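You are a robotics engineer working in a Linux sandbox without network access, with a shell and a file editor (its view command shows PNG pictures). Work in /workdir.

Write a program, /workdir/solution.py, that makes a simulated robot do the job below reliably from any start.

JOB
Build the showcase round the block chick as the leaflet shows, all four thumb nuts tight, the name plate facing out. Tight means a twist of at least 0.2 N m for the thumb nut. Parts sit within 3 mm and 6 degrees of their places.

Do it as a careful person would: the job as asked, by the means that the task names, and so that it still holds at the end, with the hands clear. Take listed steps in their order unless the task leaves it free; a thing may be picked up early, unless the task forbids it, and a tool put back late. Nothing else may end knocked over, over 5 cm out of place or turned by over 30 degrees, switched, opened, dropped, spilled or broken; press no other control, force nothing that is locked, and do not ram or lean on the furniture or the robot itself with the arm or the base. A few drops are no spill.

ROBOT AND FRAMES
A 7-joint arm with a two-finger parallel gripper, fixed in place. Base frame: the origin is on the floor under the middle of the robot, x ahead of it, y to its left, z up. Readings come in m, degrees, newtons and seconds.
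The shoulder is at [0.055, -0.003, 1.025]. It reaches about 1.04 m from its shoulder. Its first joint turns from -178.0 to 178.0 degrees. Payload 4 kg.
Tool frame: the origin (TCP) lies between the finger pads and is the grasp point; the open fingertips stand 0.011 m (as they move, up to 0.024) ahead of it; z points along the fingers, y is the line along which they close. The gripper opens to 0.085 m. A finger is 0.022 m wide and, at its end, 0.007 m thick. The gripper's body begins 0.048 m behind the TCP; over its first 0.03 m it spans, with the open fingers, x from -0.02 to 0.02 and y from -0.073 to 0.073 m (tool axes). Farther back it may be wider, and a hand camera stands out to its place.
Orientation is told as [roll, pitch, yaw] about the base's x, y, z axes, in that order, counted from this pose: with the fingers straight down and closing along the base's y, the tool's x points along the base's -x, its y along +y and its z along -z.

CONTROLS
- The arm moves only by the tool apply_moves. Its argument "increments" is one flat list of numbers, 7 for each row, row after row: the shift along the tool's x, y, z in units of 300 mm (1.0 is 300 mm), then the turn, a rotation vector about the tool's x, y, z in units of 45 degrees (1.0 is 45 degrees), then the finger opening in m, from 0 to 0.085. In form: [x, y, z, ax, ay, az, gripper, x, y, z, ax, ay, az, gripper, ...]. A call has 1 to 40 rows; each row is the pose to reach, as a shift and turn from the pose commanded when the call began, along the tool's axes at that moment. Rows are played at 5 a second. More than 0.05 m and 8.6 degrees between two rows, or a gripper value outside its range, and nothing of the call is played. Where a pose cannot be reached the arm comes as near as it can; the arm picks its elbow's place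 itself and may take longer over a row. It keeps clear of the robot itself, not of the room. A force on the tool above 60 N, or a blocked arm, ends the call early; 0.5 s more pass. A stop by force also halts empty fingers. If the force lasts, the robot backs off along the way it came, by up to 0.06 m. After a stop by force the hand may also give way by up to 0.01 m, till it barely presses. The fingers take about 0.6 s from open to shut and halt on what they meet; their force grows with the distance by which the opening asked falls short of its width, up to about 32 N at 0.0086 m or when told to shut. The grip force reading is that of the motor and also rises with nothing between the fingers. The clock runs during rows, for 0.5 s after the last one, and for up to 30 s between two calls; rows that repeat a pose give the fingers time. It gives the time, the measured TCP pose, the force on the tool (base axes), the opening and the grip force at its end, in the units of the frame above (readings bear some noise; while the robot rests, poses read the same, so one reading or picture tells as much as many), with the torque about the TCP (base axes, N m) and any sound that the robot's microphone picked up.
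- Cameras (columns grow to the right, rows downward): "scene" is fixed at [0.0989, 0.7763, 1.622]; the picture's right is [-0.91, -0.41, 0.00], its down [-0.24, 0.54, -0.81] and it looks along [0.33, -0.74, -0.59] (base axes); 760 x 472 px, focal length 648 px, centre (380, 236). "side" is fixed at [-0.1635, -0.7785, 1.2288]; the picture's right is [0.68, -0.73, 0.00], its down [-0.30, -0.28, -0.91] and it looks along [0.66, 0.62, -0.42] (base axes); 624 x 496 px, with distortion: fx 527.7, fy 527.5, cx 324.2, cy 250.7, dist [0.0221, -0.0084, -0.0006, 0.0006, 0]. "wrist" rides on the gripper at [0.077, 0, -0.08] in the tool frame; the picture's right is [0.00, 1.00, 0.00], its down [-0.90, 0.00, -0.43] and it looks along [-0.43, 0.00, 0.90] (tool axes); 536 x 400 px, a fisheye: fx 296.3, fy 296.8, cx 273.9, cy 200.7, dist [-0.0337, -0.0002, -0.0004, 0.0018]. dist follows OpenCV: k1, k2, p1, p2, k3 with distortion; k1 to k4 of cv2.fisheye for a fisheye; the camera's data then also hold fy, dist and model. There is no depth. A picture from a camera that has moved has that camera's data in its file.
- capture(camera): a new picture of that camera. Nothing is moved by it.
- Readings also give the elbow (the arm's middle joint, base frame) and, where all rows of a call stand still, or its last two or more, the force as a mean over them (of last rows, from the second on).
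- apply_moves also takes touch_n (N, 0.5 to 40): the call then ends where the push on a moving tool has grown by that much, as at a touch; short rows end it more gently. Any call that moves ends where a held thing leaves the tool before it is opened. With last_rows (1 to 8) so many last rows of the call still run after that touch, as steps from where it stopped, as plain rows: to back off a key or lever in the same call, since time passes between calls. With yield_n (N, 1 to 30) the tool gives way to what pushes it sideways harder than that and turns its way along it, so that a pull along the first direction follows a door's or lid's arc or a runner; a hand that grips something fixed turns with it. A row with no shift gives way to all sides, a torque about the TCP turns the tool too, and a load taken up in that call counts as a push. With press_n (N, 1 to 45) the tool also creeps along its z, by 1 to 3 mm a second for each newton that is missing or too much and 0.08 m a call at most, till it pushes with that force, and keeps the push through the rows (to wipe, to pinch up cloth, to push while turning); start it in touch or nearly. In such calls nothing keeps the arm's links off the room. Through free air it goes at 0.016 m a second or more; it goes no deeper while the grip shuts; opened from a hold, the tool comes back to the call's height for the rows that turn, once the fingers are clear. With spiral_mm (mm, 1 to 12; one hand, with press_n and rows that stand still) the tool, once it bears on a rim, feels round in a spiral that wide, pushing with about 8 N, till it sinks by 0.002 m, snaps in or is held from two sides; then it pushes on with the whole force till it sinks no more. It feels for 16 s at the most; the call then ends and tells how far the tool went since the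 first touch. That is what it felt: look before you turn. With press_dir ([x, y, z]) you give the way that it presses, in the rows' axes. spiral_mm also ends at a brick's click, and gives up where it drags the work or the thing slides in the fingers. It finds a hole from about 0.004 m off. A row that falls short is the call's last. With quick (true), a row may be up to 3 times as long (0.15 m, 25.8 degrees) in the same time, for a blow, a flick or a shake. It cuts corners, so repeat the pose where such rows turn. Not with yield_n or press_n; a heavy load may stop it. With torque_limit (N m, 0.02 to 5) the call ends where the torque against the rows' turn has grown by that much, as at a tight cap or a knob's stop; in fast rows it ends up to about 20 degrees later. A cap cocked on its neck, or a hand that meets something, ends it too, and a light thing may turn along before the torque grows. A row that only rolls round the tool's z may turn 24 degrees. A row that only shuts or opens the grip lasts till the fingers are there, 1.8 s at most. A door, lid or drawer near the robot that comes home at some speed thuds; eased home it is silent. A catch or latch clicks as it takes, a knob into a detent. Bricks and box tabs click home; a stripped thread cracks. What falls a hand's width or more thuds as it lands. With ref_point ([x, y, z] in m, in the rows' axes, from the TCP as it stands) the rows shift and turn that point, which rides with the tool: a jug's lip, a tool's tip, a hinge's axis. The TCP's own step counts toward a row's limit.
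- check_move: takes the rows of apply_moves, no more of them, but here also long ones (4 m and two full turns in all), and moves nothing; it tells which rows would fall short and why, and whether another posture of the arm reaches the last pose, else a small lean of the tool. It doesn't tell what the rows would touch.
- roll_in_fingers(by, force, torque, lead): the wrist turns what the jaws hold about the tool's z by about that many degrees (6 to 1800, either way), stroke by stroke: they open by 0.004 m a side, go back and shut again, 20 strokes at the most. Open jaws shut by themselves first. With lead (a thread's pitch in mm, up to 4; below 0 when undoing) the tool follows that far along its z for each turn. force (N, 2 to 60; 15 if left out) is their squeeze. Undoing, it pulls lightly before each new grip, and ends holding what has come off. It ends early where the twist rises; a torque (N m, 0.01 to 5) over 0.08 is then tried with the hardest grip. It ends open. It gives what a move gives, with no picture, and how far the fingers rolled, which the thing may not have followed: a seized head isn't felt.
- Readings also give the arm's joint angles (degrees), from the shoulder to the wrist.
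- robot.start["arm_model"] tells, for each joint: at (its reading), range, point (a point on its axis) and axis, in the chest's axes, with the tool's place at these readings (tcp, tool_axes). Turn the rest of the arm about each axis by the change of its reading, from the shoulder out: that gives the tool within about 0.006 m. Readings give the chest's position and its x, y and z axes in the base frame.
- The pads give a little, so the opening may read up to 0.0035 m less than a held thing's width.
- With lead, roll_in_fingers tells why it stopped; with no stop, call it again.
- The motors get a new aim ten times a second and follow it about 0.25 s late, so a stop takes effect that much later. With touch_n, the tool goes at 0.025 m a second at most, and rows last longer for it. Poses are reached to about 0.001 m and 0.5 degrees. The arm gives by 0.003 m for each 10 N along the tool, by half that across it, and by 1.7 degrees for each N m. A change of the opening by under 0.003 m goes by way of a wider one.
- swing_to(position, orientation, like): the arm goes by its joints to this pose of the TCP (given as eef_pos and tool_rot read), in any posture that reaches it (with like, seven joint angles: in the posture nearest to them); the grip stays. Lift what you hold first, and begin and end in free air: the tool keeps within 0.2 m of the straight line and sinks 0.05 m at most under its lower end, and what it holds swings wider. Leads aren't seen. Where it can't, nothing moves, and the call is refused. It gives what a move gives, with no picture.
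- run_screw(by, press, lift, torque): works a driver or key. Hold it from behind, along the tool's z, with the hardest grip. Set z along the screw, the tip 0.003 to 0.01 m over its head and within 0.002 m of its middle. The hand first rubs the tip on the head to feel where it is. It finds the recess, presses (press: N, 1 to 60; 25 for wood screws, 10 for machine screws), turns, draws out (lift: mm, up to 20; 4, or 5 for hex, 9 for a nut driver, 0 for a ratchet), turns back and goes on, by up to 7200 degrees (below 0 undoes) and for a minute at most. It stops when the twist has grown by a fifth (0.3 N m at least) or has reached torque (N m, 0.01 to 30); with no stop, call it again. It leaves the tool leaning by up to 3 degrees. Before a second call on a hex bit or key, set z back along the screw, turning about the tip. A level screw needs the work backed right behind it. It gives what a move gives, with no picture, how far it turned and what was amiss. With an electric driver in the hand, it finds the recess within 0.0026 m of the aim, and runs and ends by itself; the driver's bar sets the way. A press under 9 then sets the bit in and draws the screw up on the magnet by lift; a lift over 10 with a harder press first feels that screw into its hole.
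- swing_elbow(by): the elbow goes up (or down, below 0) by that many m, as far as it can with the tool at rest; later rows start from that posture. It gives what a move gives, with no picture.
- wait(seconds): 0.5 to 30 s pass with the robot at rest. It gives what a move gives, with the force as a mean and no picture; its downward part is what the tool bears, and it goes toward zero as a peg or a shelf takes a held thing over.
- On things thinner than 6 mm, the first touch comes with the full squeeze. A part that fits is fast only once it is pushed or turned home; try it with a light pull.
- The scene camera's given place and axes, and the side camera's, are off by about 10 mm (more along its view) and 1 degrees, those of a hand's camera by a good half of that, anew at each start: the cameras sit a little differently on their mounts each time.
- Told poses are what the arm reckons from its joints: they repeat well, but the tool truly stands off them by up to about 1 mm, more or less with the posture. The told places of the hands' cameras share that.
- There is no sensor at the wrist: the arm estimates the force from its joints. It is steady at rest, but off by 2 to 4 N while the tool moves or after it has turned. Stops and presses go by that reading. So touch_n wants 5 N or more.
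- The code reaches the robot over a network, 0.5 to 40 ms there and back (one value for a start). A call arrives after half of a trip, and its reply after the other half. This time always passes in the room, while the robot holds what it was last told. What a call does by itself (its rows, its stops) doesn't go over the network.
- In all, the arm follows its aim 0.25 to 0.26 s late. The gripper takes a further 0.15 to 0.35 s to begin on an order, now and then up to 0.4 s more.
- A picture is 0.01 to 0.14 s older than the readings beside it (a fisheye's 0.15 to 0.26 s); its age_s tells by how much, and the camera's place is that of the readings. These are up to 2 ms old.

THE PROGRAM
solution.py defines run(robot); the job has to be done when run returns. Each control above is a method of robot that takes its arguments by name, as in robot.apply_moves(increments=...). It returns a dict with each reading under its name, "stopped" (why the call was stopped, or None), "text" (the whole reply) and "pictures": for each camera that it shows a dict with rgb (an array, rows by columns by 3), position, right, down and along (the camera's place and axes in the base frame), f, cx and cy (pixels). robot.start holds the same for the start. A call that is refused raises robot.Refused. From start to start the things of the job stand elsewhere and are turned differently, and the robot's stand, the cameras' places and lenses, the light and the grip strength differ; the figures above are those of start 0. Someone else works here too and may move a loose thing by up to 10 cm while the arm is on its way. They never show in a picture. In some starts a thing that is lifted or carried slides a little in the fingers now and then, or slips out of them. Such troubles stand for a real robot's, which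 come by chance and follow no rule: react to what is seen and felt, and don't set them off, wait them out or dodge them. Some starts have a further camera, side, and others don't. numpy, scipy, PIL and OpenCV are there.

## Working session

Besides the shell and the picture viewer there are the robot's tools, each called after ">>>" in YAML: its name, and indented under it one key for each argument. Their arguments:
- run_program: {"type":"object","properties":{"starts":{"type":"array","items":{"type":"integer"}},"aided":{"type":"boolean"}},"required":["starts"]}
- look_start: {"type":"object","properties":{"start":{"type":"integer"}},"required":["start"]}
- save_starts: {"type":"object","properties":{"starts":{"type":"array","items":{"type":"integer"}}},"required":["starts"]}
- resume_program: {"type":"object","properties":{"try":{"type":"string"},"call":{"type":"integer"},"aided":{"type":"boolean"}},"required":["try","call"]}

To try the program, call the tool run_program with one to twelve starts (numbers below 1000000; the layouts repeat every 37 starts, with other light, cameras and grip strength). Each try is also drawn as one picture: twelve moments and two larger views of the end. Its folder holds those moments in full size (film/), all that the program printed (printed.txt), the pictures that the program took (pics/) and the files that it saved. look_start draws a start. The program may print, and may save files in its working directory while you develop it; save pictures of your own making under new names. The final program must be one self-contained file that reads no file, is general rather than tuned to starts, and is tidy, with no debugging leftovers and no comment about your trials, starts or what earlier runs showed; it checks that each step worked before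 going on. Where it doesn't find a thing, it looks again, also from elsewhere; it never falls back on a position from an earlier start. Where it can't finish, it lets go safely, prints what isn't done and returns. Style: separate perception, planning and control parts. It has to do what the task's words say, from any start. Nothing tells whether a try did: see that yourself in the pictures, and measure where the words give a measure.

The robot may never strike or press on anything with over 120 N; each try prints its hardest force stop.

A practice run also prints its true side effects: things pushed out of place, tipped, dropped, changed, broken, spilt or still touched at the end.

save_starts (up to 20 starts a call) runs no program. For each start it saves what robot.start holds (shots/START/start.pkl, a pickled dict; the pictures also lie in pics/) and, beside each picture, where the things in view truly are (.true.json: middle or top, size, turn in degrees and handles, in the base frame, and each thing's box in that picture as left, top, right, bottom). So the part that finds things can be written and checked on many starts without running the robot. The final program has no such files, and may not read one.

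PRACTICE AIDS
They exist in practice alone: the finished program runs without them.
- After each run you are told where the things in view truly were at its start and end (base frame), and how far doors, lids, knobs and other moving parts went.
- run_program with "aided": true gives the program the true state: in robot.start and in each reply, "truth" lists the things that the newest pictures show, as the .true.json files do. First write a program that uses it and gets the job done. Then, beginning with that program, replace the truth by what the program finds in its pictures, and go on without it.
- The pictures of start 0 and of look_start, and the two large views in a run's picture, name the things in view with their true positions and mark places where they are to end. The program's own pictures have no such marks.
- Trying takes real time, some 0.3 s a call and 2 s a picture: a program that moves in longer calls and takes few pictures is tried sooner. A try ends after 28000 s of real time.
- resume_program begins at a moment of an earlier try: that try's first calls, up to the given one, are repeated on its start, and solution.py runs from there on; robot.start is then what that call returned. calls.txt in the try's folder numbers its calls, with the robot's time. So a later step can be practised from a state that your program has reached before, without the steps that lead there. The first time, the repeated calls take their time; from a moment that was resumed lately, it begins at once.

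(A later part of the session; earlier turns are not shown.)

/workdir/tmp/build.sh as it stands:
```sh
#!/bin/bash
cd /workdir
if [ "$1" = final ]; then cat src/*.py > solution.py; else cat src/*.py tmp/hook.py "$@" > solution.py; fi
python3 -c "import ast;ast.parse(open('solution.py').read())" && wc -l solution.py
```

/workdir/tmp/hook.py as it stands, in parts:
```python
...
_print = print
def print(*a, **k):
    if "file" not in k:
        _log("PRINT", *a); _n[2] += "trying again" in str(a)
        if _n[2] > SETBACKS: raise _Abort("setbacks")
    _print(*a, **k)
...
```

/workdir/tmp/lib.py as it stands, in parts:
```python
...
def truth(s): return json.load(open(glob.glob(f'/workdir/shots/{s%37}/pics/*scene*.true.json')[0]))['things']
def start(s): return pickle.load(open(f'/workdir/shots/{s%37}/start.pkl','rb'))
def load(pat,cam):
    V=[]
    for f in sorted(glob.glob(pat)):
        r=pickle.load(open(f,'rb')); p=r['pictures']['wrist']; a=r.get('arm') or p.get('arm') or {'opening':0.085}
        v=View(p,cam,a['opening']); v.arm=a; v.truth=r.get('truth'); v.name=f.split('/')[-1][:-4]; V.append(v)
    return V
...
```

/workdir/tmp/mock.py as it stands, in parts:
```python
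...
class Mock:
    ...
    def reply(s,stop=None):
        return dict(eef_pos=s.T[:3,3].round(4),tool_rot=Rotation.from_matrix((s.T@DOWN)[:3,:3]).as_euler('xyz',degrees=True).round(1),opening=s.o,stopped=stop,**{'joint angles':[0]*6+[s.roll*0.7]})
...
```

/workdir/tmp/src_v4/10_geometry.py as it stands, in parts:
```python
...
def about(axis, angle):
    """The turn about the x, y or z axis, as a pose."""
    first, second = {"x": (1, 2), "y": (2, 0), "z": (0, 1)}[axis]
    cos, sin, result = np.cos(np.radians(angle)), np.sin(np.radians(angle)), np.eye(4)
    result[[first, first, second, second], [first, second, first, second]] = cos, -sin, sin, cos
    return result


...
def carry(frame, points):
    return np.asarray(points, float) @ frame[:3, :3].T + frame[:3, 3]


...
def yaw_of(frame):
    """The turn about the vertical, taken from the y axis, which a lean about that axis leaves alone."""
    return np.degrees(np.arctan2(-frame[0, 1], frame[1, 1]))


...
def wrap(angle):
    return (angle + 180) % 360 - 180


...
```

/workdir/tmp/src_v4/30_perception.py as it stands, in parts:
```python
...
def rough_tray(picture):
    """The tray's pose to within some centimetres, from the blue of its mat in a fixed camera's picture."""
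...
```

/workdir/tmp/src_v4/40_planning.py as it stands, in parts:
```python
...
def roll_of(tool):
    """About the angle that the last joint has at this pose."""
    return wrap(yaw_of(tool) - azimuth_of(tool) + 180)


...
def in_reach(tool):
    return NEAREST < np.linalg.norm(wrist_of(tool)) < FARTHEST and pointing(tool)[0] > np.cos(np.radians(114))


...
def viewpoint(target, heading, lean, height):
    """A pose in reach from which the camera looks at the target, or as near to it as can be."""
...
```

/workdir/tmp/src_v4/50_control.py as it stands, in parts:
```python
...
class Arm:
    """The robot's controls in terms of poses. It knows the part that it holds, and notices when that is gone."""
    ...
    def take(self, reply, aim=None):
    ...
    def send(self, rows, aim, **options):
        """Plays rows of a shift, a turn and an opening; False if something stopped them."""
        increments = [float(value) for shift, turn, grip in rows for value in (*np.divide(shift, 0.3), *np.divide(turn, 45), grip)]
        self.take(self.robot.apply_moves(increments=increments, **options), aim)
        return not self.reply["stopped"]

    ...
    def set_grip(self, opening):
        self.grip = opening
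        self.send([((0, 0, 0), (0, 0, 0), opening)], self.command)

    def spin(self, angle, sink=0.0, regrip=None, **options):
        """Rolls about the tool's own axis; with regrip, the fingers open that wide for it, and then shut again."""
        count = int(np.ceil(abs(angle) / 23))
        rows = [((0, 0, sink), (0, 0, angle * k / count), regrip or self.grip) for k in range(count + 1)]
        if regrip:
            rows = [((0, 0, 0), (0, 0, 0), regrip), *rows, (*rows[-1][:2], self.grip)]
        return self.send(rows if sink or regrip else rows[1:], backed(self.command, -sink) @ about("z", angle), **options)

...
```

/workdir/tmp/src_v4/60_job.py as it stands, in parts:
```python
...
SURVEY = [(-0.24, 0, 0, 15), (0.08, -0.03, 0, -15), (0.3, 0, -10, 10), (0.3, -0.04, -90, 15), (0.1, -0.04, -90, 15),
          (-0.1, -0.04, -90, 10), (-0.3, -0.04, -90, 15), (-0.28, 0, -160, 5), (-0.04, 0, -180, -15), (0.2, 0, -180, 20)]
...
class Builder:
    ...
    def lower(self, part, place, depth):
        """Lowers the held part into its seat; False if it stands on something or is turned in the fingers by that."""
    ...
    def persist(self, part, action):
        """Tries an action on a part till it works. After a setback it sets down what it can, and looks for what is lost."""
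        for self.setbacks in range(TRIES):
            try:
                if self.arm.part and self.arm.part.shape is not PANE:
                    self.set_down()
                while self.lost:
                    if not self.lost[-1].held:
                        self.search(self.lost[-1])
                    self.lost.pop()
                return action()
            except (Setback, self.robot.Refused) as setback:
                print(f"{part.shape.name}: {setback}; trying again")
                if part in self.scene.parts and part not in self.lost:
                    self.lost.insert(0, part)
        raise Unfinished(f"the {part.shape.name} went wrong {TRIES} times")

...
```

View /workdir/tmp/m.png

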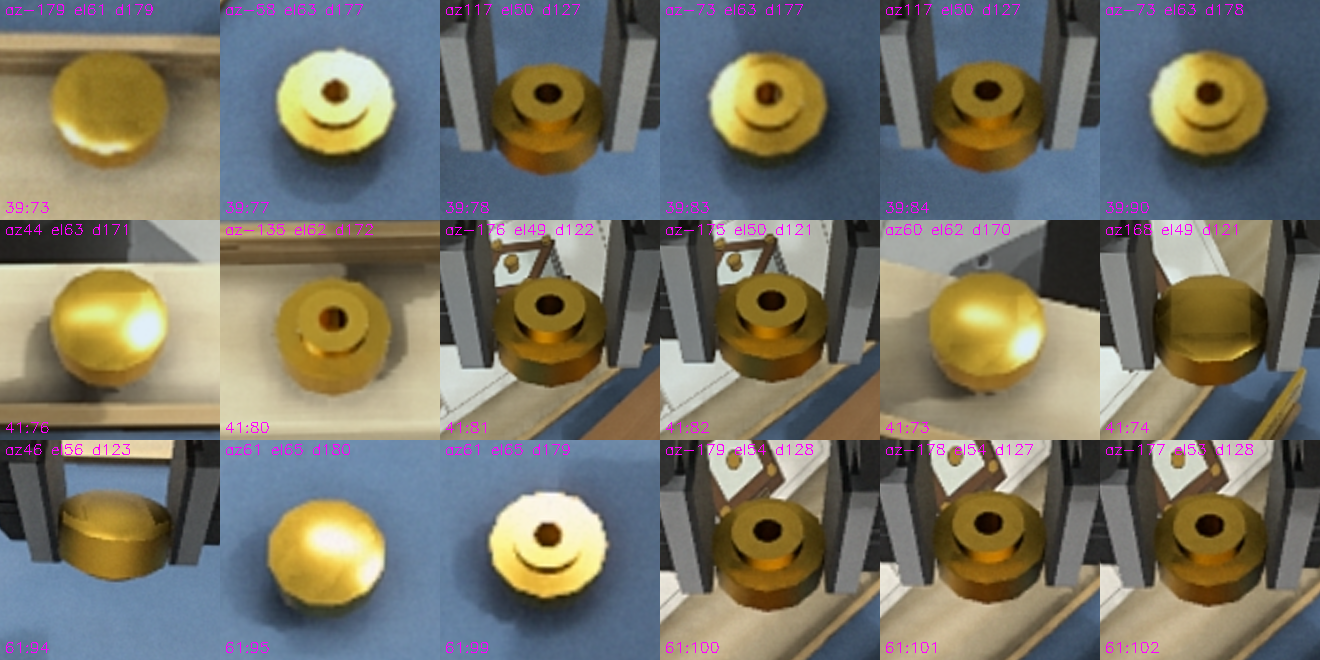

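```bash
cd /workdir; sed -n 228,236p runs/019_start39/log.txt | cut -c1-200; grep -n "^26[3-6] " runs/019_start62/calls.txt; cat > tmp/x_tight.py <<'E'

def run(robot):
    arm = Arm(robot)
    def rd(tag):
        r = arm.reply
        _print(f"{r['time_s']:7.1f} {tag:10s} yaw {r['tool_rot'][2]:7.1f} z {r['eef_pos'][2]*1000:.1f} T {r['wrist_torque']} F {r['contact_force']} o {r['opening']*1000:.1f} g {r['grasp_force']} J7 {r['joint angles'][6]} {(r['stopped'] or '')[:70]}", [l for l in r['text'].split('\n') if 'sound' in l.lower() or 'heard' in l.lower()] or "")
        return r['wrist_torque'][2]
    def nut():
        r = robot.capture(camera="wrist"); T = r.get("truth") or []; T = T["things"] if isinstance(T, dict) else T
        _print("      nut", [(round(t["centre"][2], 4), t["yaw"]) for t in T if "nut" in t["name"] and t["centre"][2] > 0.85])
    OPEN = 0.0344
    rd("start"); arm.set_grip(OPEN); nut()
    for lap in range(2):
        arm.spin(-270 if lap else -np.clip(130 - arm.roll, 0, 270)); rd("back")
        for k in range(6):
            arm.set_grip(0.0); rd("shut")
            rows = [((0, 0, 0), (0, 0, 45 * j / 4), 0.0) for j in range(1, 5)]
            arm.send(rows, arm.command @ about("z", 45), torque_limit=0.5); a = rd("turned")
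            if k % 3 == 2:
                arm.take(robot.wait(seconds=1), arm.command); rd("waited")
            arm.set_grip(OPEN); b = rd("opened")
            _print(f"   => twist {a - b:.2f}"); nut()
E
tmp/build.sh tmp/x_tight.py
```

```text
 408.3 c230    > apply 12 {} [ 568.4 -149.7  905.2] [-0.1  0.3 25.2] F [ 0.6 -4.9  1.9] Tz 0.04 o26.2 g18.8 J [ 77  82 -54  83 -98] e1.26   
 412.7 c231    > apply 15 {} [ 568.7 -149.1  905. ] [  0.    0.3 -58.2] F [-0.3  0.4  0.7] Tz -0.03 o26.9 g19.8 J [-69  79  51  79 101] e1.27   
 418.8 c232    > apply 12 {} [ 568.6 -149.6  904.6] [-0.1 -0.1 25.4] F [-0.5 -4.2  0.9] Tz 0.05 o26.9 g19.0 J [ 76  83 -54  83 -98] e1.26   
 423.2 c233    > apply 15 {} [ 568.7 -149.1  904.2] [ -0.1   0.2 -58.2] F [ 2.  -1.1 -1.1] Tz 0.14 o26.9 g19.6 J [-69  79  51  79 101] e1.27   
 429.3 c234    > apply 12 {} [ 568.6 -149.6  903.8] [-0.1  0.1 25.3] F [-1.6 -4.5  2.8] Tz -0.06 o26.9 g17.9 J [ 76  83 -54  83 -98] e1.26   
 433.7 c235    > apply 15 {} [ 568.5 -148.9  903.4] [  0.    0.  -58.5] F [0.1 0.7 0.3] Tz -0.07 o26.9 g19.6 J [-71  80  53  80 100] e1.26   
 440.1 c236    > apply 12 {} [ 568.5 -149.5  902.9] [ 0.1  0.2 25.2] F [-0.5 -3.1  0.6] Tz 0.02 o26.9 g18.6 J [  71   83  -50   80 -101] e1.28   
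 444.5 c237    > roll_ 0 {'by': 360} [ 568.8 -149.4  902.6] [ -0.1  -0.1 148.1] F [-1.9  2.4 -3.8] Tz -0.1 o40.3 g0.1 J [ 25  82 -17  64  -2] e1.35 the twist at the wrist rose to the torque asked for 
 491.2 c238    > roll_ 0 {'by': 60} [ 568.9 -149.5  902.8] [ -0.3  -0.1 141.7] F [-1.5  0.8 -4.5] Tz -0.11 o40.3 g0.1 J [ 26  82 -18  64  -7] e1.35 the twist at the wrist rose to the torque asked for 
263:263 496.2 s apply_moves
264:264 504.0 s apply_moves
265:265 509.9 s apply_moves
266:266 544.6 s roll_in_fingers
2156 solution.py
```

>>> resume_program:
  try: "019_start62"
  call: 265
  aided: true

```text
start 62: the program ran to its end; ended at 575 s after 56 calls; force stops 0; side effects: none; picture: runs/020_start62/film.png
truly, at the start (base frame, m): showcase base middle [0.58, 0.346, 0.816], turned -45.0 degrees; thrust bearing middle [0.579, 0.129, 0.754], turned 39.0 degrees; red turntable middle [0.711, 0.039, 0.762], turned -45.0 degrees; block chick middle [0.69, 0.223, 0.776], turned 47.0 degrees; showcase lid middle [0.806, 0.163, 0.765], turned -45.0 degrees; slotted post middle [0.364, 0.371, 0.799], turned -45.0 degrees; clear pane middle [0.279, 0.477, 0.797], turned -45.0 degrees; slotted post middle [0.414, 0.421, 0.799], turned -45.0 degrees; clear pane middle [0.322, 0.52, 0.797], turned -45.0 degrees; slotted post middle [0.463, 0.47, 0.799], turned -45.0 degrees; clear pane middle [0.364, 0.562, 0.797], turned -45.0 degrees; slotted post middle [0.513, 0.52, 0.799], turned -45.0 degrees; clear pane middle [0.407, 0.605, 0.797], turned -45.0 degrees; name plate middle [0.742, 0.297, 0.763], turned -45.0 degrees; thumb nut middle [0.483, 0.161, 0.75], turned -109.0 degrees; thumb nut middle [0.214, 0.473, 0.756], turned 150.0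 degrees
truly, at the end (base frame, m): showcase base middle [0.546, 0.335, 0.816], turned -44.0 degrees; thrust bearing middle [0.553, 0.342, 0.776], turned 57.0 degrees; red turntable middle [0.553, 0.343, 0.794], turned -13.0 degrees; block chick middle [0.556, 0.346, 0.826], turned -43.0 degrees; showcase lid middle [0.554, 0.342, 0.883], turned -43.0 degrees; slotted post middle [0.65, 0.345, 0.817], turned -44.0 degrees; clear pane middle [0.601, 0.392, 0.819], turned -43.0 degrees; slotted post middle [0.551, 0.439, 0.817], turned -44.0 degrees; clear pane middle [0.603, 0.296, 0.819], turned -134.0 degrees; slotted post middle [0.556, 0.246, 0.817], turned -43.0 degrees; clear pane middle [0.504, 0.39, 0.819], turned -134.0 degrees; slotted post middle [0.457, 0.341, 0.817], turned -43.0 degrees; clear pane middle [0.508, 0.293, 0.819], turned -44.0 degrees; name plate middle [0.742, 0.297, 0.763], turned -45.0 degrees; thumb nut middle [0.483, 0.16, 0.75], turned -109.0 degrees; thumb nut middle [0.214, 0.473, 0.756], turned 150.0 degrees
aw    70.5 z 901.8 T [0.25, 0.13, -0.08] F [0.0, -1.1, 0.7] o 34.4 g 0.0 J7 -141.8  
   => twist 0.11
      nut []
  548.2 back       yaw   -19.4 z 901.1 T [-0.02, -0.03, -0.21] F [0.4, 1.1, 1.0] o 34.4 g 0.0 J7 118.0  
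  549.3 shut       yaw   -19.4 z 900.9 T [0.34, -0.28, -0.22] F [-1.0, -0.8, 1.0] o 26.5 g 22.0 J7 117.9  
  551.0 turned     yaw   -64.7 z 901.4 T [-0.18, 0.23, 0.22] F [3.0, 1.7, -0.4] o 26.9 g 21.5 J7 74.4  
  552.1 opened     yaw   -64.7 z 901.5 T [-0.22, 0.13, 0.16] F [1.0, 1.7, -0.9] o 34.9 g 0.1 J7 74.3  
   => twist 0.06
      nut []
  553.3 shut       yaw   -64.8 z 901.5 T [-0.26, 0.23, 0.17] F [4.0, 2.3, -0.5] o 26.9 g 21.4 J7 74.3  
  554.6 turned     yaw  -109.5 z 901.3 T [-0.11, 0.15, -0.08] F [2.1, 1.1, -1.1] o 26.9 g 21.5 J7 30.4  
  555.7 opened     yaw  -109.5 z 901.4 T [0.01, 0.38, 0.09] F [1.5, 0.4, 1.7] o 34.9 g 0.0 J7 30.4  
   => twist -0.17
      nut []
  556.8 shut       yaw  -109.7 z 901.7 T [-0.08, 0.12, 0.01] F [2.3, 0.2, -0.3] o 26.9 g 22.1 J7 30.4  
  558.5 turned     yaw  -154.4 z 901.5 T [-0.05, 0.05, 0.12] F [0.2, -0.4, 1.7] o 26.9 g 21.6 J7 -12.5  
  560.1 waited     yaw  -154.4 z 901.5 T [0.07, -0.04, 0.05] F [-0.5, 0.3, 0.3] o 26.9 g 21.6 J7 -12.5  
  561.2 opened     yaw  -154.4 z 901.5 T [-0.02, -0.22, 0.07] F [-2.2, 0.0, 0.9] o 34.9 g 0.1 J7 -12.5  
   => twist 0.05
      nut []
  562.3 shut       yaw  -154.5 z 901.5 T [0.21, -0.15, 0.03] F [-1.6, -1.3, 1.2] o 26.9 g 21.8 J7 -12.6  
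  563.7 turned     yaw   160.5 z 901.4 T [-0.01, -0.09, -0.1] F [0.0, 0.6, -2.4] o 26.9 g 22.1 J7 -56.2  
  565.0 opened     yaw   160.5 z 901.4 T [0.16, -0.13, -0.11] F [0.1, -0.1, -2.1] o 34.9 g 0.0 J7 -56.2  
   => twist 0.01
      nut []
  566.2 shut       yaw   160.5 z 901.4 T [0.06, -0.13, -0.15] F [0.6, 0.2, -1.9] o 26.9 g 21.9 J7 -56.2  
  568.0 turned     yaw   115.4 z 901.2 T [-0.21, 0.12, 0.13] F [0.7, 1.1, -0.8] o 26.9 g 21.6 J7 -99.3  
  569.3 opened     yaw   115.3 z 901.3 T [-0.29, 0.05, 0.0] F [-0.1, 1.9, -0.5] o 34.9 g 0.0 J7 -99.4  
   => twist 0.13
      nut []
  570.5 shut       yaw   115.3 z 901.4 T [-0.02, -0.12, -0.01] F [-0.7, 0.1, 0.0] o 26.9 g 21.8 J7 -99.4  
  572.2 turned     yaw    70.3 z 901.3 T [0.22, 0.36, -0.02] F [5.1, -1.9, 3.2] o 26.9 g 22.1 J7 -142.3  
  573.7 waited     yaw    70.2 z 901.3 T [0.1, 0.48, -0.12] F [6.3, -0.5, 1.7] o 26.9 g 21.6 J7 -142.4  
  575.1 opened     yaw    70.2 z 901.3 T [-0.11, 0.28, -0.13] F [2.0, 0.2, 0.6] o 34.9 g 0.0 J7 -142.4  
   => twist 0.11
      nut []
```

>>> resume_program:
  try: "019_start39"
  call: 236
  aided: true

```text
start 39: the program ran to its end; ended at 506 s after 56 calls; force stops 0; side effects: none; picture: runs/021_start39/film.png
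truly, at the start (base frame, m): showcase base middle [0.499, -0.095, 0.816], turned 101.0 degrees; thrust bearing middle [0.405, -0.27, 0.754], turned 77.0 degrees; red turntable middle [0.387, -0.367, 0.762], turned 93.0 degrees; block chick middle [0.49, -0.25, 0.776], turned -175.0 degrees; showcase lid middle [0.535, -0.405, 0.765], turned -90.0 degrees; slotted post middle [0.37, 0.055, 0.799], turned -90.0 degrees; clear pane middle [0.385, 0.19, 0.797], turned -90.0 degrees; slotted post middle [0.44, 0.055, 0.799], turned -90.0 degrees; clear pane middle [0.445, 0.19, 0.797], turned -90.0 degrees; slotted post middle [0.51, 0.055, 0.799], turned -90.0 degrees; clear pane middle [0.505, 0.19, 0.797], turned -90.0 degrees; slotted post middle [0.58, 0.055, 0.799], turned -90.0 degrees; clear pane middle [0.565, 0.19, 0.797], turned -90.0 degrees; name plate middle [0.585, -0.265, 0.763], turned -90.0 degrees; thumb nut middle [0.387, 0.291, 0.75], turned -16.0 degrees; thumb nut middle [0.294, 0.129, 0.747], turned -14.0 degrees
truly, at the end (base frame, m): showcase base middle [0.499, -0.094, 0.816], turned 101.0 degrees; thrust bearing middle [0.489, -0.096, 0.776], turned 103.0 degrees; red turntable middle [0.489, -0.095, 0.794], turned 134.0 degrees; block chick middle [0.485, -0.096, 0.826], turned 101.0 degrees; showcase lid middle [0.49, -0.096, 0.883], turned -79.0 degrees; slotted post middle [0.569, -0.149, 0.817], turned -79.0 degrees; clear pane middle [0.556, -0.081, 0.819], turned -79.0 degrees; slotted post middle [0.543, -0.015, 0.817], turned -78.0 degrees; clear pane middle [0.503, -0.162, 0.819], turned -169.0 degrees; slotted post middle [0.436, -0.176, 0.817], turned -79.0 degrees; clear pane middle [0.476, -0.028, 0.819], turned -168.0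 degrees; slotted post middle [0.409, -0.042, 0.817], turned -78.0 degrees; clear pane middle [0.423, -0.109, 0.819], turned -79.0 degrees; name plate middle [0.585, -0.264, 0.763], turned -90.0 degrees; thumb nut middle [0.387, 0.292, 0.75], turned -17.0 degrees; thumb nut middle [0.569, -0.149, 0.882], turned -117.0 degrees
o 26.2 g 39.8 J7 85.2  
  482.2 turned     yaw   -89.0 z 903.9 T [-0.23, 0.27, -0.4] F [1.8, 1.4, -1.0] o 26.9 g 40.0 J7 63.9 stopped in row 3: the torque grew by the amount asked; the commanded p 
  483.3 opened     yaw   -88.4 z 903.9 T [-0.18, 0.05, -0.02] F [-0.1, 1.2, -1.3] o 34.6 g 0.1 J7 64.5  
   => twist -0.38
      nut [(0.882, -114.0)]
  484.4 shut       yaw   -88.5 z 903.9 T [-0.19, -0.04, -0.06] F [0.3, 1.8, -1.4] o 26.9 g 40.3 J7 64.5  
  485.3 turned     yaw   -93.6 z 903.9 T [-0.01, 0.13, -0.24] F [1.2, -0.5, 0.4] o 26.9 g 39.7 J7 59.7 stopped in row 2: the torque grew by the amount asked; the commanded p 
  486.5 opened     yaw   -93.0 z 903.7 T [-0.11, -0.09, 0.03] F [-0.4, 1.0, -0.4] o 33.9 g 0.0 J7 60.1  
   => twist -0.27
      nut [(0.882, -115.0)]
  487.8 shut       yaw   -93.1 z 903.7 T [0.05, -0.08, -0.01] F [-2.3, -0.1, 2.4] o 26.9 g 40.1 J7 60.1  
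  489.9 turned     yaw  -137.8 z 903.5 T [0.0, -0.28, 0.28] F [2.7, -0.4, -2.4] o 26.9 g 39.7 J7 18.8  
  491.5 waited     yaw  -138.1 z 903.5 T [0.02, -0.14, 0.07] F [3.8, 0.5, -2.0] o 26.9 g 40.2 J7 18.5  
  492.9 opened     yaw  -138.1 z 903.6 T [-0.13, 0.0, -0.03] F [-1.1, 0.9, -1.9] o 34.6 g 0.1 J7 18.4  
   => twist 0.31
      nut [(0.882, -116.0)]
  494.0 shut       yaw  -138.1 z 903.7 T [-0.35, -0.09, 0.3] F [0.2, -0.3, 0.5] o 26.9 g 40.0 J7 18.4  
  495.8 turned     yaw   177.8 z 903.6 T [0.24, -0.02, 0.37] F [0.7, -4.0, -1.3] o 26.9 g 39.5 J7 -21.3  
  496.9 opened     yaw   176.7 z 903.8 T [0.23, 0.06, -0.23] F [0.5, -1.3, -2.0] o 34.6 g 0.0 J7 -22.3  
   => twist 0.60
      nut [(0.882, -117.0)]
  498.0 shut       yaw   176.5 z 904.3 T [-0.04, 0.06, -0.25] F [0.7, -3.5, -1.9] o 26.9 g 39.8 J7 -22.4  
  499.8 turned     yaw   132.5 z 904.0 T [0.15, -0.16, 0.42] F [-1.4, -3.6, 2.0] o 26.9 g 39.6 J7 -61.5  
  500.9 opened     yaw   132.0 z 903.8 T [0.08, -0.1, 0.06] F [-0.7, -0.3, 0.8] o 34.6 g 0.0 J7 -62.2  
   => twist 0.36
      nut [(0.882, -117.0)]
  502.2 shut       yaw   131.9 z 904.0 T [0.33, -0.21, -0.04] F [-3.9, -3.0, 1.8] o 26.9 g 39.4 J7 -62.2  
  503.2 turned     yaw   121.9 z 903.9 T [0.09, -0.05, -0.05] F [-2.0, 0.4, 2.6] o 26.9 g 39.7 J7 -71.1 stopped in row 3: the torque grew by the amount asked; the commanded p 
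  504.7 waited     yaw   122.1 z 903.9 T [-0.2, 0.38, 0.1] F [0.7, 2.3, 1.3] o 26.9 g 39.9 J7 -70.9  
  505.9 opened     yaw   122.2 z 904.1 T [-0.08, 0.18, 0.05] F [0.9, 0.9, 1.3] o 34.6 g 0.1 J7 -70.8  
   => twist -0.10
      nut [(0.882, -117.0)]
```

```bash
cd /workdir; ls -lt runs | head -5
```

```text
total 312
drwxr-xr-x 4 agent agent  4096 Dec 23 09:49 021_start39
drwxr-xr-x 4 agent agent  4096 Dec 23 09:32 020_start62
drwxr-xr-x 4 agent agent  4096 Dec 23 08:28 019_start62
drwxr-xr-x 4 agent agent  4096 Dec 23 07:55 019_start42
```

```bash
cd /workdir; cat runs/020_start62/printed.txt | grep -v "nut \[\]" | cut -c1-125 | head -30; echo; cat runs/021_start39/printed.txt | cut -c1-150 | head -48
```

```text
  509.9 start      yaw    72.2 z 900.3 T [-0.14, 0.14, 0.26] F [2.7, -1.6, 1.8] o 26.9 g 18.6 J7 -126.7  
  517.3 back       yaw   -19.5 z 901.1 T [0.58, -0.03, 0.14] F [-1.0, -3.5, -0.4] o 34.9 g 0.1 J7 118.2  
  518.4 shut       yaw   -19.5 z 902.2 T [0.43, -0.04, 0.05] F [0.7, -1.1, 0.3] o 26.9 g 22.2 J7 118.3  
  519.7 turned     yaw   -64.7 z 902.0 T [-0.04, 0.27, 0.11] F [3.0, 2.2, -1.3] o 26.9 g 22.2 J7 74.9  
  521.3 opened     yaw   -64.7 z 902.0 T [-0.11, 0.42, 0.11] F [1.5, 0.5, 0.6] o 34.9 g 0.1 J7 74.8  
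   => twist 0.00
  522.5 shut       yaw   -64.7 z 902.2 T [-0.22, 0.1, 0.04] F [2.1, 2.7, -0.9] o 26.9 g 21.8 J7 74.9  
  523.8 turned     yaw  -109.7 z 902.1 T [0.17, -0.04, 0.23] F [2.2, 0.5, 3.5] o 26.9 g 21.6 J7 31.4  
  524.9 opened     yaw  -109.8 z 902.1 T [0.05, 0.17, 0.21] F [0.4, -1.5, 3.0] o 34.9 g 0.1 J7 31.3  
   => twist 0.02
  526.2 shut       yaw  -109.8 z 902.2 T [-0.16, 0.14, 0.12] F [1.5, -0.6, 2.8] o 26.9 g 21.5 J7 31.2  
  527.5 turned     yaw  -154.5 z 902.0 T [0.08, -0.03, 0.03] F [0.7, -0.7, -0.2] o 26.9 g 21.7 J7 -12.2  
  529.0 waited     yaw  -154.4 z 902.0 T [0.01, -0.03, 0.04] F [-0.1, 0.2, 0.1] o 26.9 g 21.8 J7 -12.1  
  530.4 opened     yaw  -154.4 z 902.0 T [-0.01, -0.16, 0.09] F [-1.0, 0.5, 0.1] o 34.9 g 0.2 J7 -12.1  
   => twist -0.06
  531.5 shut       yaw  -154.4 z 902.1 T [0.13, -0.06, 0.03] F [-0.6, -0.4, 0.3] o 26.9 g 21.6 J7 -12.2  
  532.8 turned     yaw   160.3 z 902.0 T [-0.22, 0.01, 0.1] F [-0.2, 1.3, -0.9] o 26.9 g 22.3 J7 -55.4  
  533.9 opened     yaw   160.3 z 902.0 T [0.03, 0.12, 0.14] F [0.9, -0.1, -1.1] o 34.9 g 0.0 J7 -55.4  
   => twist -0.04
  535.1 shut       yaw   160.3 z 902.1 T [0.0, 0.12, 0.14] F [0.8, -0.3, -0.9] o 26.9 g 21.5 J7 -55.4  
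  536.5 turned     yaw   115.3 z 901.9 T [-0.05, -0.28, -0.06] F [1.4, 1.8, -0.4] o 26.9 g 21.9 J7 -98.4  
  537.9 opened     yaw   115.3 z 902.0 T [-0.19, -0.1, -0.13] F [0.0, 0.9, -1.2] o 34.9 g 0.1 J7 -98.4  
   => twist 0.07
  539.0 shut       yaw   115.3 z 902.0 T [-0.18, -0.14, -0.13] F [-0.1, 1.0, -0.5] o 26.9 g 21.7 J7 -98.4  
  540.3 turned     yaw    70.7 z 902.0 T [0.18, -0.2, 0.03] F [2.9, 0.1, 1.7] o 26.5 g 21.7 J7 -141.6  
  541.9 waited     yaw    70.5 z 902.0 T [0.12, -0.31, -0.14] F [1.5, -0.2, 1.3] o 26.5 g 21.8 J7 -141.7  
  543.0 opened     yaw    70.5 z 901.8 T [0.25, 0.13, -0.08] F [0.0, -1.1, 0.7] o 34.4 g 0.0 J7 -141.8  
   => twist 0.11
  548.2 back       yaw   -19.4 z 901.1 T [-0.02, -0.03, -0.21] F [0.4, 1.1, 1.0] o 34.4 g 0.0 J7 118.0  
  549.3 shut       yaw   -19.4 z 900.9 T [0.34, -0.28, -0.22] F [-1.0, -0.8, 1.0] o 26.5 g 22.0 J7 117.9  

  444.5 start      yaw    25.2 z 903.0 T [-0.16, -0.16, 0.02] F [-0.5, -3.1, 0.6] o 26.9 g 18.6 J7 -100.9  
      nut [(0.883, 175.0)]
  449.9 back       yaw   -66.3 z 903.4 T [-0.09, -0.17, -0.01] F [-2.1, 0.3, -0.4] o 34.9 g 0.0 J7 93.4  
  451.2 shut       yaw   -66.4 z 902.9 T [0.12, -0.41, 0.06] F [-1.4, -0.7, 0.5] o 26.2 g 39.6 J7 93.4  
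  452.5 turned     yaw  -111.7 z 902.8 T [-0.25, 0.24, -0.12] F [3.0, 1.5, -2.0] o 26.2 g 40.1 J7 53.1  
  453.7 opened     yaw  -111.3 z 903.2 T [-0.16, 0.14, -0.06] F [-0.2, 1.3, -2.6] o 34.6 g 0.1 J7 53.5  
   => twist -0.06
      nut [(0.883, 130.0)]
  454.8 shut       yaw  -111.2 z 903.2 T [-0.31, 0.3, -0.08] F [2.5, 1.6, -2.8] o 26.9 g 39.5 J7 53.5  
  456.1 turned     yaw  -156.3 z 903.1 T [-0.25, -0.01, 0.03] F [2.9, 1.1, -0.9] o 26.9 g 40.0 J7 13.9  
  457.3 opened     yaw  -156.4 z 903.4 T [-0.03, 0.08, -0.05] F [0.0, 1.4, -0.6] o 34.6 g 0.1 J7 13.8  
   => twist 0.08
      nut [(0.883, 84.0)]
  458.4 shut       yaw  -156.4 z 903.2 T [-0.15, -0.08, -0.04] F [-1.6, -0.9, -1.2] o 26.9 g 39.9 J7 13.8  
  459.7 turned     yaw   158.7 z 903.4 T [-0.09, 0.13, 0.0] F [0.3, -1.1, 1.8] o 26.9 g 39.8 J7 -25.2  
  461.2 waited     yaw   158.8 z 903.4 T [0.0, 0.06, 0.03] F [0.5, -0.2, 1.9] o 26.9 g 40.4 J7 -25.2  
  462.4 opened     yaw   158.8 z 903.4 T [0.0, 0.06, 0.04] F [0.5, -0.2, 2.1] o 34.6 g 0.1 J7 -25.2  
   => twist -0.04
      nut [(0.882, 40.0)]
  463.5 shut       yaw   158.8 z 903.5 T [0.06, 0.15, 0.04] F [0.7, -0.7, 2.5] o 26.9 g 40.2 J7 -25.1  
  464.9 turned     yaw   113.4 z 903.4 T [-0.14, -0.12, -0.02] F [0.1, -0.1, -0.1] o 26.9 g 39.8 J7 -64.3  
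  465.8 opened     yaw   113.4 z 903.3 T [-0.08, -0.14, -0.09] F [-0.4, 0.3, 0.3] o 34.6 g 0.1 J7 -64.3  
   => twist 0.07
      nut [(0.882, -6.0)]
  467.1 shut       yaw   113.4 z 903.4 T [0.01, -0.24, -0.13] F [-0.4, -0.3, -0.6] o 26.9 g 39.8 J7 -64.3  
  468.4 turned     yaw    68.6 z 903.2 T [0.22, 0.18, 0.1] F [1.8, -1.5, 1.7] o 26.9 g 39.5 J7 -103.0  
  469.6 opened     yaw    68.6 z 903.2 T [0.03, 0.08, 0.14] F [0.6, -0.5, 2.3] o 34.6 g 0.1 J7 -103.0  
   => twist -0.04
      nut [(0.882, -51.0)]
  471.1 shut       yaw    68.6 z 903.6 T [0.22, -0.08, 0.18] F [1.9, -1.7, 0.8] o 26.9 g 39.7 J7 -103.0  
  472.4 turned     yaw    23.9 z 903.5 T [0.17, 0.0, 0.14] F [3.5, -2.6, 3.5] o 26.2 g 39.5 J7 -140.6  
  473.9 waited     yaw    23.6 z 903.5 T [0.3, 0.16, 0.09] F [4.2, -2.7, 4.5] o 26.2 g 39.5 J7 -140.9  
  475.1 opened     yaw    23.6 z 903.5 T [0.02, 0.24, -0.03] F [1.8, -0.5, 3.9] o 34.6 g 0.0 J7 -140.9  
   => twist 0.17
      nut [(0.882, -94.0)]
  479.8 back       yaw   -66.0 z 903.1 T [-0.12, -0.11, -0.06] F [-1.5, 1.0, 0.2] o 34.6 g 0.1 J7 85.6  
  480.9 shut       yaw   -66.5 z 903.9 T [0.18, 0.0, 0.0] F [1.0, -0.5, 2.8] o 26.2 g 39.8 J7 85.2  
  482.2 turned     yaw   -89.0 z 903.9 T [-0.23, 0.27, -0.4] F [1.8, 1.4, -1.0] o 26.9 g 40.0 J7 63.9 stopped in row 3: the torque grew by the amount 
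  483.3 opened     yaw   -88.4 z 903.9 T [-0.18, 0.05, -0.02] F [-0.1, 1.2, -1.3] o 34.6 g 0.1 J7 64.5  
   => twist -0.38
      nut [(0.882, -114.0)]
  484.4 shut       yaw   -88.5 z 903.9 T [-0.19, -0.04, -0.06] F [0.3, 1.8, -1.4] o 26.9 g 40.3 J7 64.5  
  485.3 turned     yaw   -93.6 z 903.9 T [-0.01, 0.13, -0.24] F [1.2, -0.5, 0.4] o 26.9 g 39.7 J7 59.7 stopped in row 2: the torque grew by the amount
  486.5 opened     yaw   -93.0 z 903.7 T [-0.11, -0.09, 0.03] F [-0.4, 1.0, -0.4] o 33.9 g 0.0 J7 60.1  
   => twist -0.27
      nut [(0.882, -115.0)]
  487.8 shut       yaw   -93.1 z 903.7 T [0.05, -0.08, -0.01] F [-2.3, -0.1, 2.4] o 26.9 g 40.1 J7 60.1  
  489.9 turned     yaw  -137.8 z 903.5 T [0.0, -0.28, 0.28] F [2.7, -0.4, -2.4] o 26.9 g 39.7 J7 18.8  
```

```bash
cd /workdir
cat > tmp/x_tight.py <<'E'

def run(robot):
    arm = Arm(robot)
    def nut():
        r = robot.capture(camera="wrist"); T = r.get("truth") or []; T = T["things"] if isinstance(T, dict) else T
        return [t["yaw"] for t in T if "nut" in t["name"] and t["centre"][2] > 0.85]
    OPEN = 0.0344
    def probes(n, limit):
        out = []
        for k in range(n):
            arm.send([((0, 0, 0), (0, 0, 0), OPEN), ((0, 0, 0), (0, 0, 0), 0.0)], arm.command); y = arm.reply["tool_rot"][2]; t = arm.reply["wrist_torque"][2]
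            free = arm.send([((0, 0, 0), (0, 0, 2 * j), 0.0) for j in range(1, 7)], arm.command @ about("z", 12), torque_limit=limit)
            out.append(f"{'-' if free else 'STOP'}{wrap(y - arm.reply['tool_rot'][2]):.0f}/{arm.reply['wrist_torque'][2] - t:.2f}")
        _print(arm.reply["time_s"], "limit", limit, "J7", arm.reply["joint angles"][6], " ".join(out), nut())
    def back(to):
        arm.set_grip(OPEN); arm.spin(arm.roll - to)
    back(70); probes(12, 0.2)
    back(110); arm.set_grip(0.0214); arm.spin(220, torque_limit=0.9); _print("light", nut())
    back(70); probes(12, 0.2)
    back(70); probes(12, 0.25)
E
tmp/build.sh tmp/x_tight.py
```

```text
2154 solution.py
```

>>> resume_program:
  try: "019_start62"
  call: 265
  aided: true

```text
start 62: the program ran to its end; ended at 642 s after 86 calls; force stops 0; side effects: case nut3 is still touched; picture: runs/022_start62/film.png
truly, at the start (base frame, m): showcase base middle [0.58, 0.346, 0.816], turned -45.0 degrees; thrust bearing middle [0.579, 0.129, 0.754], turned 39.0 degrees; red turntable middle [0.711, 0.039, 0.762], turned -45.0 degrees; block chick middle [0.69, 0.223, 0.776], turned 47.0 degrees; showcase lid middle [0.806, 0.163, 0.765], turned -45.0 degrees; slotted post middle [0.364, 0.371, 0.799], turned -45.0 degrees; clear pane middle [0.279, 0.477, 0.797], turned -45.0 degrees; slotted post middle [0.414, 0.421, 0.799], turned -45.0 degrees; clear pane middle [0.322, 0.52, 0.797], turned -45.0 degrees; slotted post middle [0.463, 0.47, 0.799], turned -45.0 degrees; clear pane middle [0.364, 0.562, 0.797], turned -45.0 degrees; slotted post middle [0.513, 0.52, 0.799], turned -45.0 degrees; clear pane middle [0.407, 0.605, 0.797], turned -45.0 degrees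; name plate middle [0.742, 0.297, 0.763], turned -45.0 degrees; thumb nut middle [0.483, 0.161, 0.75], turned -109.0 degrees; thumb nut middle [0.214, 0.473, 0.756], turned 150.0 degrees
truly, at the end (base frame, m): showcase base middle [0.546, 0.335, 0.816], turned -44.0 degrees; red turntable middle [0.553, 0.343, 0.794], turned -14.0 degrees; block chick middle [0.556, 0.346, 0.826], turned -43.0 degrees; showcase lid middle [0.554, 0.342, 0.883], turned -44.0 degrees; slotted post middle [0.65, 0.345, 0.817], turned -44.0 degrees; clear pane middle [0.601, 0.392, 0.819], turned -43.0 degrees; slotted post middle [0.551, 0.439, 0.817], turned -44.0 degrees; clear pane middle [0.603, 0.296, 0.819], turned -134.0 degrees; slotted post middle [0.556, 0.246, 0.817], turned -44.0 degrees; clear pane middle [0.504, 0.39, 0.819], turned -134.0 degrees; slotted post middle [0.457, 0.341, 0.817], turned -43.0 degrees; clear pane middle [0.508, 0.293, 0.819], turned -44.0 degrees; name plate middle [0.742, 0.297, 0.763], turned -45.0 degrees; thumb nut middle [0.482, 0.16, 0.75], turned -109.0 degrees; thumb nut middle [0.214, 0.473, 0.756], turned 150.0 degrees; thumb nut middle [0.629, 0.184, 0.756], turned 81.0 degrees
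555.8 limit 0.2 J7 -81.1 -12/-0.14 -12/-0.01 -12/-0.11 -12/-0.01 -12/0.11 -12/-0.12 -12/0.04 -12/-0.04 -12/0.07 -12/-0.12 -12/0.15 -12/0.03 []
light []
603.3 limit 0.2 J7 24.3 STOP3/0.07 STOP2/-0.05 STOP2/0.03 -12/-0.02 -12/0.10 STOP5/-0.16 STOP1/-0.04 STOP1/-0.05 STOP1/0.02 STOP1/-0.07 STOP1/-0.22 STOP0/-0.14 []
642.4 limit 0.25 J7 -14.5 STOP2/0.01 -12/0.17 -12/0.21 STOP10/-0.24 STOP1/-0.09 STOP2/-0.05 STOP0/0.07 STOP1/-0.11 STOP3/-0.04 -12/0.10 -12/0.14 -12/0.16 []
```

>>> resume_program:
  try: "019_start39"
  call: 236
  aided: true

```text
start 39: the program ran to its end; ended at 564 s after 86 calls; force stops 0; side effects: case nut1 is still touched; picture: runs/023_start39/film.png
truly, at the start (base frame, m): showcase base middle [0.499, -0.095, 0.816], turned 101.0 degrees; thrust bearing middle [0.405, -0.27, 0.754], turned 77.0 degrees; red turntable middle [0.387, -0.367, 0.762], turned 93.0 degrees; block chick middle [0.49, -0.25, 0.776], turned -175.0 degrees; showcase lid middle [0.535, -0.405, 0.765], turned -90.0 degrees; slotted post middle [0.37, 0.055, 0.799], turned -90.0 degrees; clear pane middle [0.385, 0.19, 0.797], turned -90.0 degrees; slotted post middle [0.44, 0.055, 0.799], turned -90.0 degrees; clear pane middle [0.445, 0.19, 0.797], turned -90.0 degrees; slotted post middle [0.51, 0.055, 0.799], turned -90.0 degrees; clear pane middle [0.505, 0.19, 0.797], turned -90.0 degrees; slotted post middle [0.58, 0.055, 0.799], turned -90.0 degrees; clear pane middle [0.565, 0.19, 0.797], turned -90.0 degrees; name plate middle [0.585, -0.265, 0.763], turned -90.0 degrees; thumb nut middle [0.387, 0.291, 0.75], turned -16.0 degrees; thumb nut middle [0.294, 0.129, 0.747], turned -14.0 degrees
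truly, at the end (base frame, m): showcase base middle [0.499, -0.094, 0.816], turned 101.0 degrees; red turntable middle [0.489, -0.095, 0.794], turned 134.0 degrees; block chick middle [0.485, -0.096, 0.826], turned 101.0 degrees; showcase lid middle [0.49, -0.096, 0.883], turned -79.0 degrees; slotted post middle [0.57, -0.149, 0.817], turned -79.0 degrees; clear pane middle [0.556, -0.081, 0.819], turned -79.0 degrees; slotted post middle [0.543, -0.015, 0.817], turned -78.0 degrees; clear pane middle [0.503, -0.162, 0.819], turned -169.0 degrees; slotted post middle [0.436, -0.176, 0.817], turned -79.0 degrees; clear pane middle [0.476, -0.028, 0.819], turned -168.0 degrees; slotted post middle [0.409, -0.042, 0.817], turned -78.0 degrees; clear pane middle [0.423, -0.109, 0.819], turned -79.0 degrees; name plate middle [0.585, -0.265, 0.763], turned -90.0 degrees; thumb nut middle [0.387, 0.292, 0.75], turned -17.0 degrees; thumb nut middle [0.569, -0.149, 0.882], turned -108.0 degrees; thumb nut middle [0.336, -0.218, 0.756], turned -77.0 degrees
489.8 limit 0.2 J7 -91.5 -12/0.06 -12/-0.07 -12/-0.01 -12/-0.04 -12/-0.01 -12/0.17 -12/-0.31 -12/0.17 -12/-0.08 -12/0.14 -12/-0.01 -12/-0.21 [31.0]
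light [-102.0]
532.0 limit 0.2 J7 41.2 STOP1/-0.24 STOP1/-0.37 STOP1/-0.22 STOP0/-0.34 STOP2/-0.11 STOP2/-0.39 STOP1/-0.24 STOP1/-0.19 STOP1/-0.14 STOP1/-0.44 STOP1/-0.09 STOP1/-0.49 [-106.0]
563.7 limit 0.25 J7 39.7 STOP1/-0.08 STOP1/-0.70 STOP1/-0.10 STOP1/-0.38 STOP2/-0.34 STOP2/-0.44 STOP1/-0.25 STOP1/-0.42 STOP4/-0.33 STOP1/-0.39 STOP1/-0.39 STOP1/-0.31 [-108.0]
```

```bash
cd /workdir
for d in runs/01[1-5]_start* runs/017_* runs/019_*; do [ -f $d/log.txt ] && echo "$d: lifts $(grep -c '   held' $d/log.txt) | $(grep 'PRINT.*trying' $d/log.txt | sed 's/.*PRINT //; s/; trying again//' | cut -c1-28 | uniq -c | tr -s ' ' | tr '\n' ';')"; done; grep -h "held thing left" runs/01[1-579]_*/log.txt | sed 's/.*> apply //' | awk '{printf "%s rows; ", $1; for(i=1;i<=NF;i++) if($i=="row") print $(i+1), $3,$4,$5,$6}' | head -40; cat tmp/x_drop.py
```

```text
runs/011_start20: lifts 14 |  1 lid: it slipped out of the f;
runs/011_start33: lifts 15 | 
runs/011_start5: lifts 8 |  7 pane: it doesn't go in;
runs/011_start8: lifts 13 |  1 bearing: it slipped out of t; 4 post: it doesn't go in; 1 post: it slipped out of the ; 7 pane: it doesn't go in;
runs/013_start13: lifts 3 |  1 name plate: it doesn't go in;
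runs/013_start2: lifts 2 |  1 name plate: it doesn't go in;
runs/013_start36: lifts 4 | 
runs/013_start8: lifts 4 |  1 name plate: it doesn't go in; 1 name plate: it slipped out o;
runs/014_start0: lifts 5 |  3 nut: it has slid in the fing; 1 nut: its seat isn't where it;
runs/014_start13: lifts 5 |  1 nut: its seat isn't where it; 1 nut: the fingers didn't shut; 2 nut: its seat isn't where it;
runs/014_start2: lifts 4 |  1 nut: it has slid in the fing; 2 nut: its seat isn't where it; 1 nut: the hand was stopped on;
runs/014_start36: lifts 8 |  1 nut: it has slid in the fing; 1 nut: its seat isn't where it; 1 nut: it has slid in the fing; 1 nut: its seat isn't where it;
runs/015_start0: lifts 10 |  1 pane: it has slid in the fin; 1 pane: it slipped out of the ;
runs/015_start13: lifts 20 | 
runs/015_start20: lifts 9 |  1 bearing: it slipped out of t; 1 chick: it slipped out of the; 1 post: it has slid in the fin; 1 post: it slipped out of the ;
runs/015_start8: lifts 20 | 
runs/017_start37: lifts 1 |  1 post: it found no way there;; 1 post: the fingers didn't shu; 1 post: it lies where the fing; 5 post: it found no way there;;
runs/017_start7: lifts 19 |  6 pane: it doesn't go into the; 2 pane: it isn't where it was; 1 pane: it has slid in the fin;
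runs/019_start38: lifts 19 | 
runs/019_start39: lifts 24 |  1 nut: it slipped out of the f; 5 nut: it has slid in the fing;
runs/019_start41: lifts 17 |  1 nut: it slipped out of the f;
runs/019_start42: lifts 18 | 
runs/019_start48: lifts 18 |  1 nut: it isn't where it was; 1 nut: it slipped out of the f; 7 nut: the fingers didn't shut;
runs/019_start51: lifts 19 | 
runs/019_start52: lifts 21 | 
runs/019_start57: lifts 19 | 
runs/019_start61: lifts 19 |  1 post: it slipped out of the ; 1 nut: it slipped out of the f;
runs/019_start62: lifts 20 | 
runs/019_start66: lifts 0 | 
runs/019_start70: lifts 22 |  2 pane: it slipped out of the ; 1 pane: it isn't where it was; 1 nut: it slipped out of the f;
323.6 rows; 9: apply 16 {} [699.9
98.7 rows; 12: apply 16 {} [523.4
20 rows; 9: [632.9 325.7 909. ]
20 rows; 15: [480.5 -73.6 993.8] [-0.2
15 rows; 11: [495.9 124.9 923.9] [
13 rows; 9: [560.4 188.5 959.6] [
16 rows; 15: [ 489.6 339.6 1005.3]
17 rows; 16: [ 392.2 -339.5 878.5]
12 rows; 12: [ 434.4 -172.1 908.6]
28 rows; 11: [202.9 289.6 941.9] [
26 rows; 11: [113.4 371.4 942.2] [
14 rows; 11: [357. 473.6 997.5] [
26 rows; 19: [526.2 263.3 946.2] [
18 rows; 9: [172.9 583.1 992.5] [
16 rows; 11: [224.9 573.6 993.6] [
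29 rows; 10: [154.2 535.3 940.3] [


# ---- experiment: topple things on purpose and rescue them
import random
SETBACKS, LIMIT = 10, 850
def _dbuild(self):
    self.survey(); sc, arm = self.scene, self.arm
    rnd = random.Random(int(abs(sc.base.position[0] * 1e6)))
    seats = dict(LEAFLET)
    def nearest(shape): return min(sc.all(shape), key=lambda p: np.linalg.norm(p.position - SHOULDER))
    def topple(part, seat):
        self.fetch(part, seat)
        arm.move(raised(arm.command, rnd.uniform(0.025, 0.07)), 0.01)
        a = rnd.choice([0, 180]) if part.shape is PANE else rnd.uniform(0, 360)
        fr = upright(part.middle, yaw_of(part.pose) + a)
        arm.move(fr @ pose((0, -0.002, 0)) @ about("x", rnd.uniform(3, 9) if part.shape is PANE else rnd.uniform(10, 22)) @ inverse(fr) @ arm.command)
        _log("DROP", part.shape.name, a)
        arm.release(0.06)
        self.lost.append(part)
    self.make_room()
    drops = {POST: rnd.sample(range(4), 1), PANE: rnd.sample(range(4), 2)}
    for shape in (POST, PANE):
        for k, seat in enumerate(seats[shape]):
            part = nearest(shape)
            if k in drops[shape]: self.persist(part, lambda: topple(part, seat))
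            self.persist(part, lambda: self.mount(part, seat))
            self.done.append(seat)
Builder.build = _dbuild
```

>>> save_starts:
  starts: [66]

```text
shots/66: start.pkl, pics/000_scene.true.json, pics/000_wrist.true.json, pics/000_side.true.json
```

```bash
cd /workdir; cat > tmp/t66.py <<'E'
exec(open('tmp/lib.py').read())
for s in (66,29):
    st=pickle.load(open(f'shots/{s}/start.pkl','rb')); tray=rough_tray(st['pictures']['scene']); print(s,tray[:3,3],yaw_of(tray),st['eef_pos'],st['tool_rot'],st['joint angles'])
    for u,v,h,l in SURVEY:
        t=viewpoint(carry(tray,(u,v,0)),yaw_of(tray)+h,l,0.31); print('   ',t[:3,3],round(roll_of(t)),in_reach(t))
    print([ (t['name'],t['centre']) for t in truth(s) if 'base' in t['name']])
E
OMP_NUM_THREADS=1 python3 tmp/t66.py; ls shots/66/pics
```

```text
66 [-1.59 -1.59  0.75] 180.0 [0.4536, 0.2985, 1.0572] [0.0, 0.0, 0.0] [33.7, 25.9, -5.6, 71.0, 2.5, 83.2, 140.9]
    [-1.09 -1.3   0.96] 133 False
    [-1.22 -1.3   1.  ] 133 False
    [-1.57 -1.35  0.97] 131 False
    [-1.59 -1.32  0.96] 53 False
    [-1.4  -1.3   0.96] 50 False
    [-1.22 -1.3   0.97] 46 False
    [-1.04 -1.26  0.96] 43 False
    [-1.1  -1.32  0.97] -29 False
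    [-1.45 -1.32  1.  ] -40 False
    [-1.48 -1.34  0.96] -43 False
[('showcase base', [0.544, 0.311, 0.816])]
29 [0.51 0.26 0.75] -45.000000000000014 [0.2125, 0.3828, 1.0991] [0.0, 0.0, 0.0] [67.7, 13.6, -0.5, 81.0, 0.1, 85.4, 111.8]
    [0.34 0.43 0.96] 86 True
    [0.42 0.3  1.  ] 86 True
    [0.71 0.07 0.97] 123 True
    [0.7  0.02 0.96] 48 True
    [0.55 0.17 0.96] 31 True
    [0.43 0.32 0.97] 4 True
    [0.27 0.45 0.96] -23 True
    [0.35 0.44 0.97] -84 True
    [0.6  0.17 1.  ] -56 True
    [0.64 0.13 0.96] -67 True
[('showcase base', [0.544, 0.311, 0.816])]
000_scene.json
000_scene.png
000_scene.true.json
000_side.json
000_side.png
000_side.true.json
000_wrist.json
000_wrist.png
000_wrist.true.json
```

View /workdir/shots/66/pics/000_scene.png

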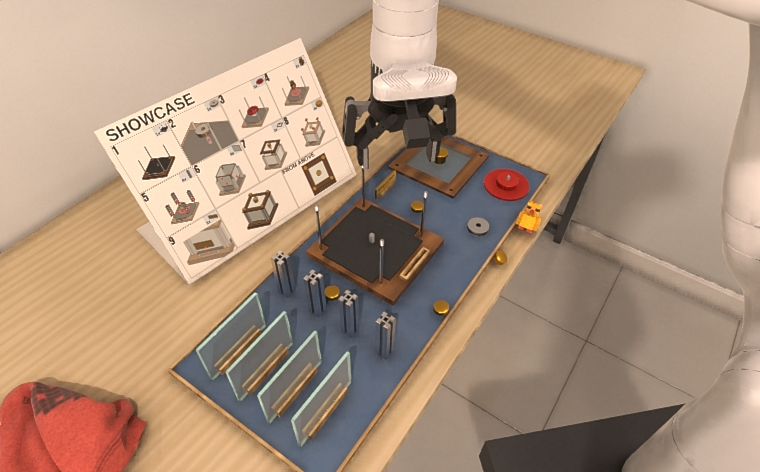

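```bash
cd /workdir; cat shots/66/pics/000_scene.json; ls shots | tr '\n' ' '
```

```text
{"position": [-0.1065, 0.4305, 1.5404], "right": [-0.1832, -0.9831, 0.0], "down": [-0.7355, 0.137, -0.6636], "along": [0.6523, -0.1216, -0.7481], "f": 529.5, "cx": 380.0, "cy": 236.0, "age_s": 0.109}0 1 10 11 12 13 14 15 16 17 18 19 2 20 21 22 23 24 25 26 27 28 29 3 30 31 32 33 34 35 36 4 5 6 66 7 8 9 
```

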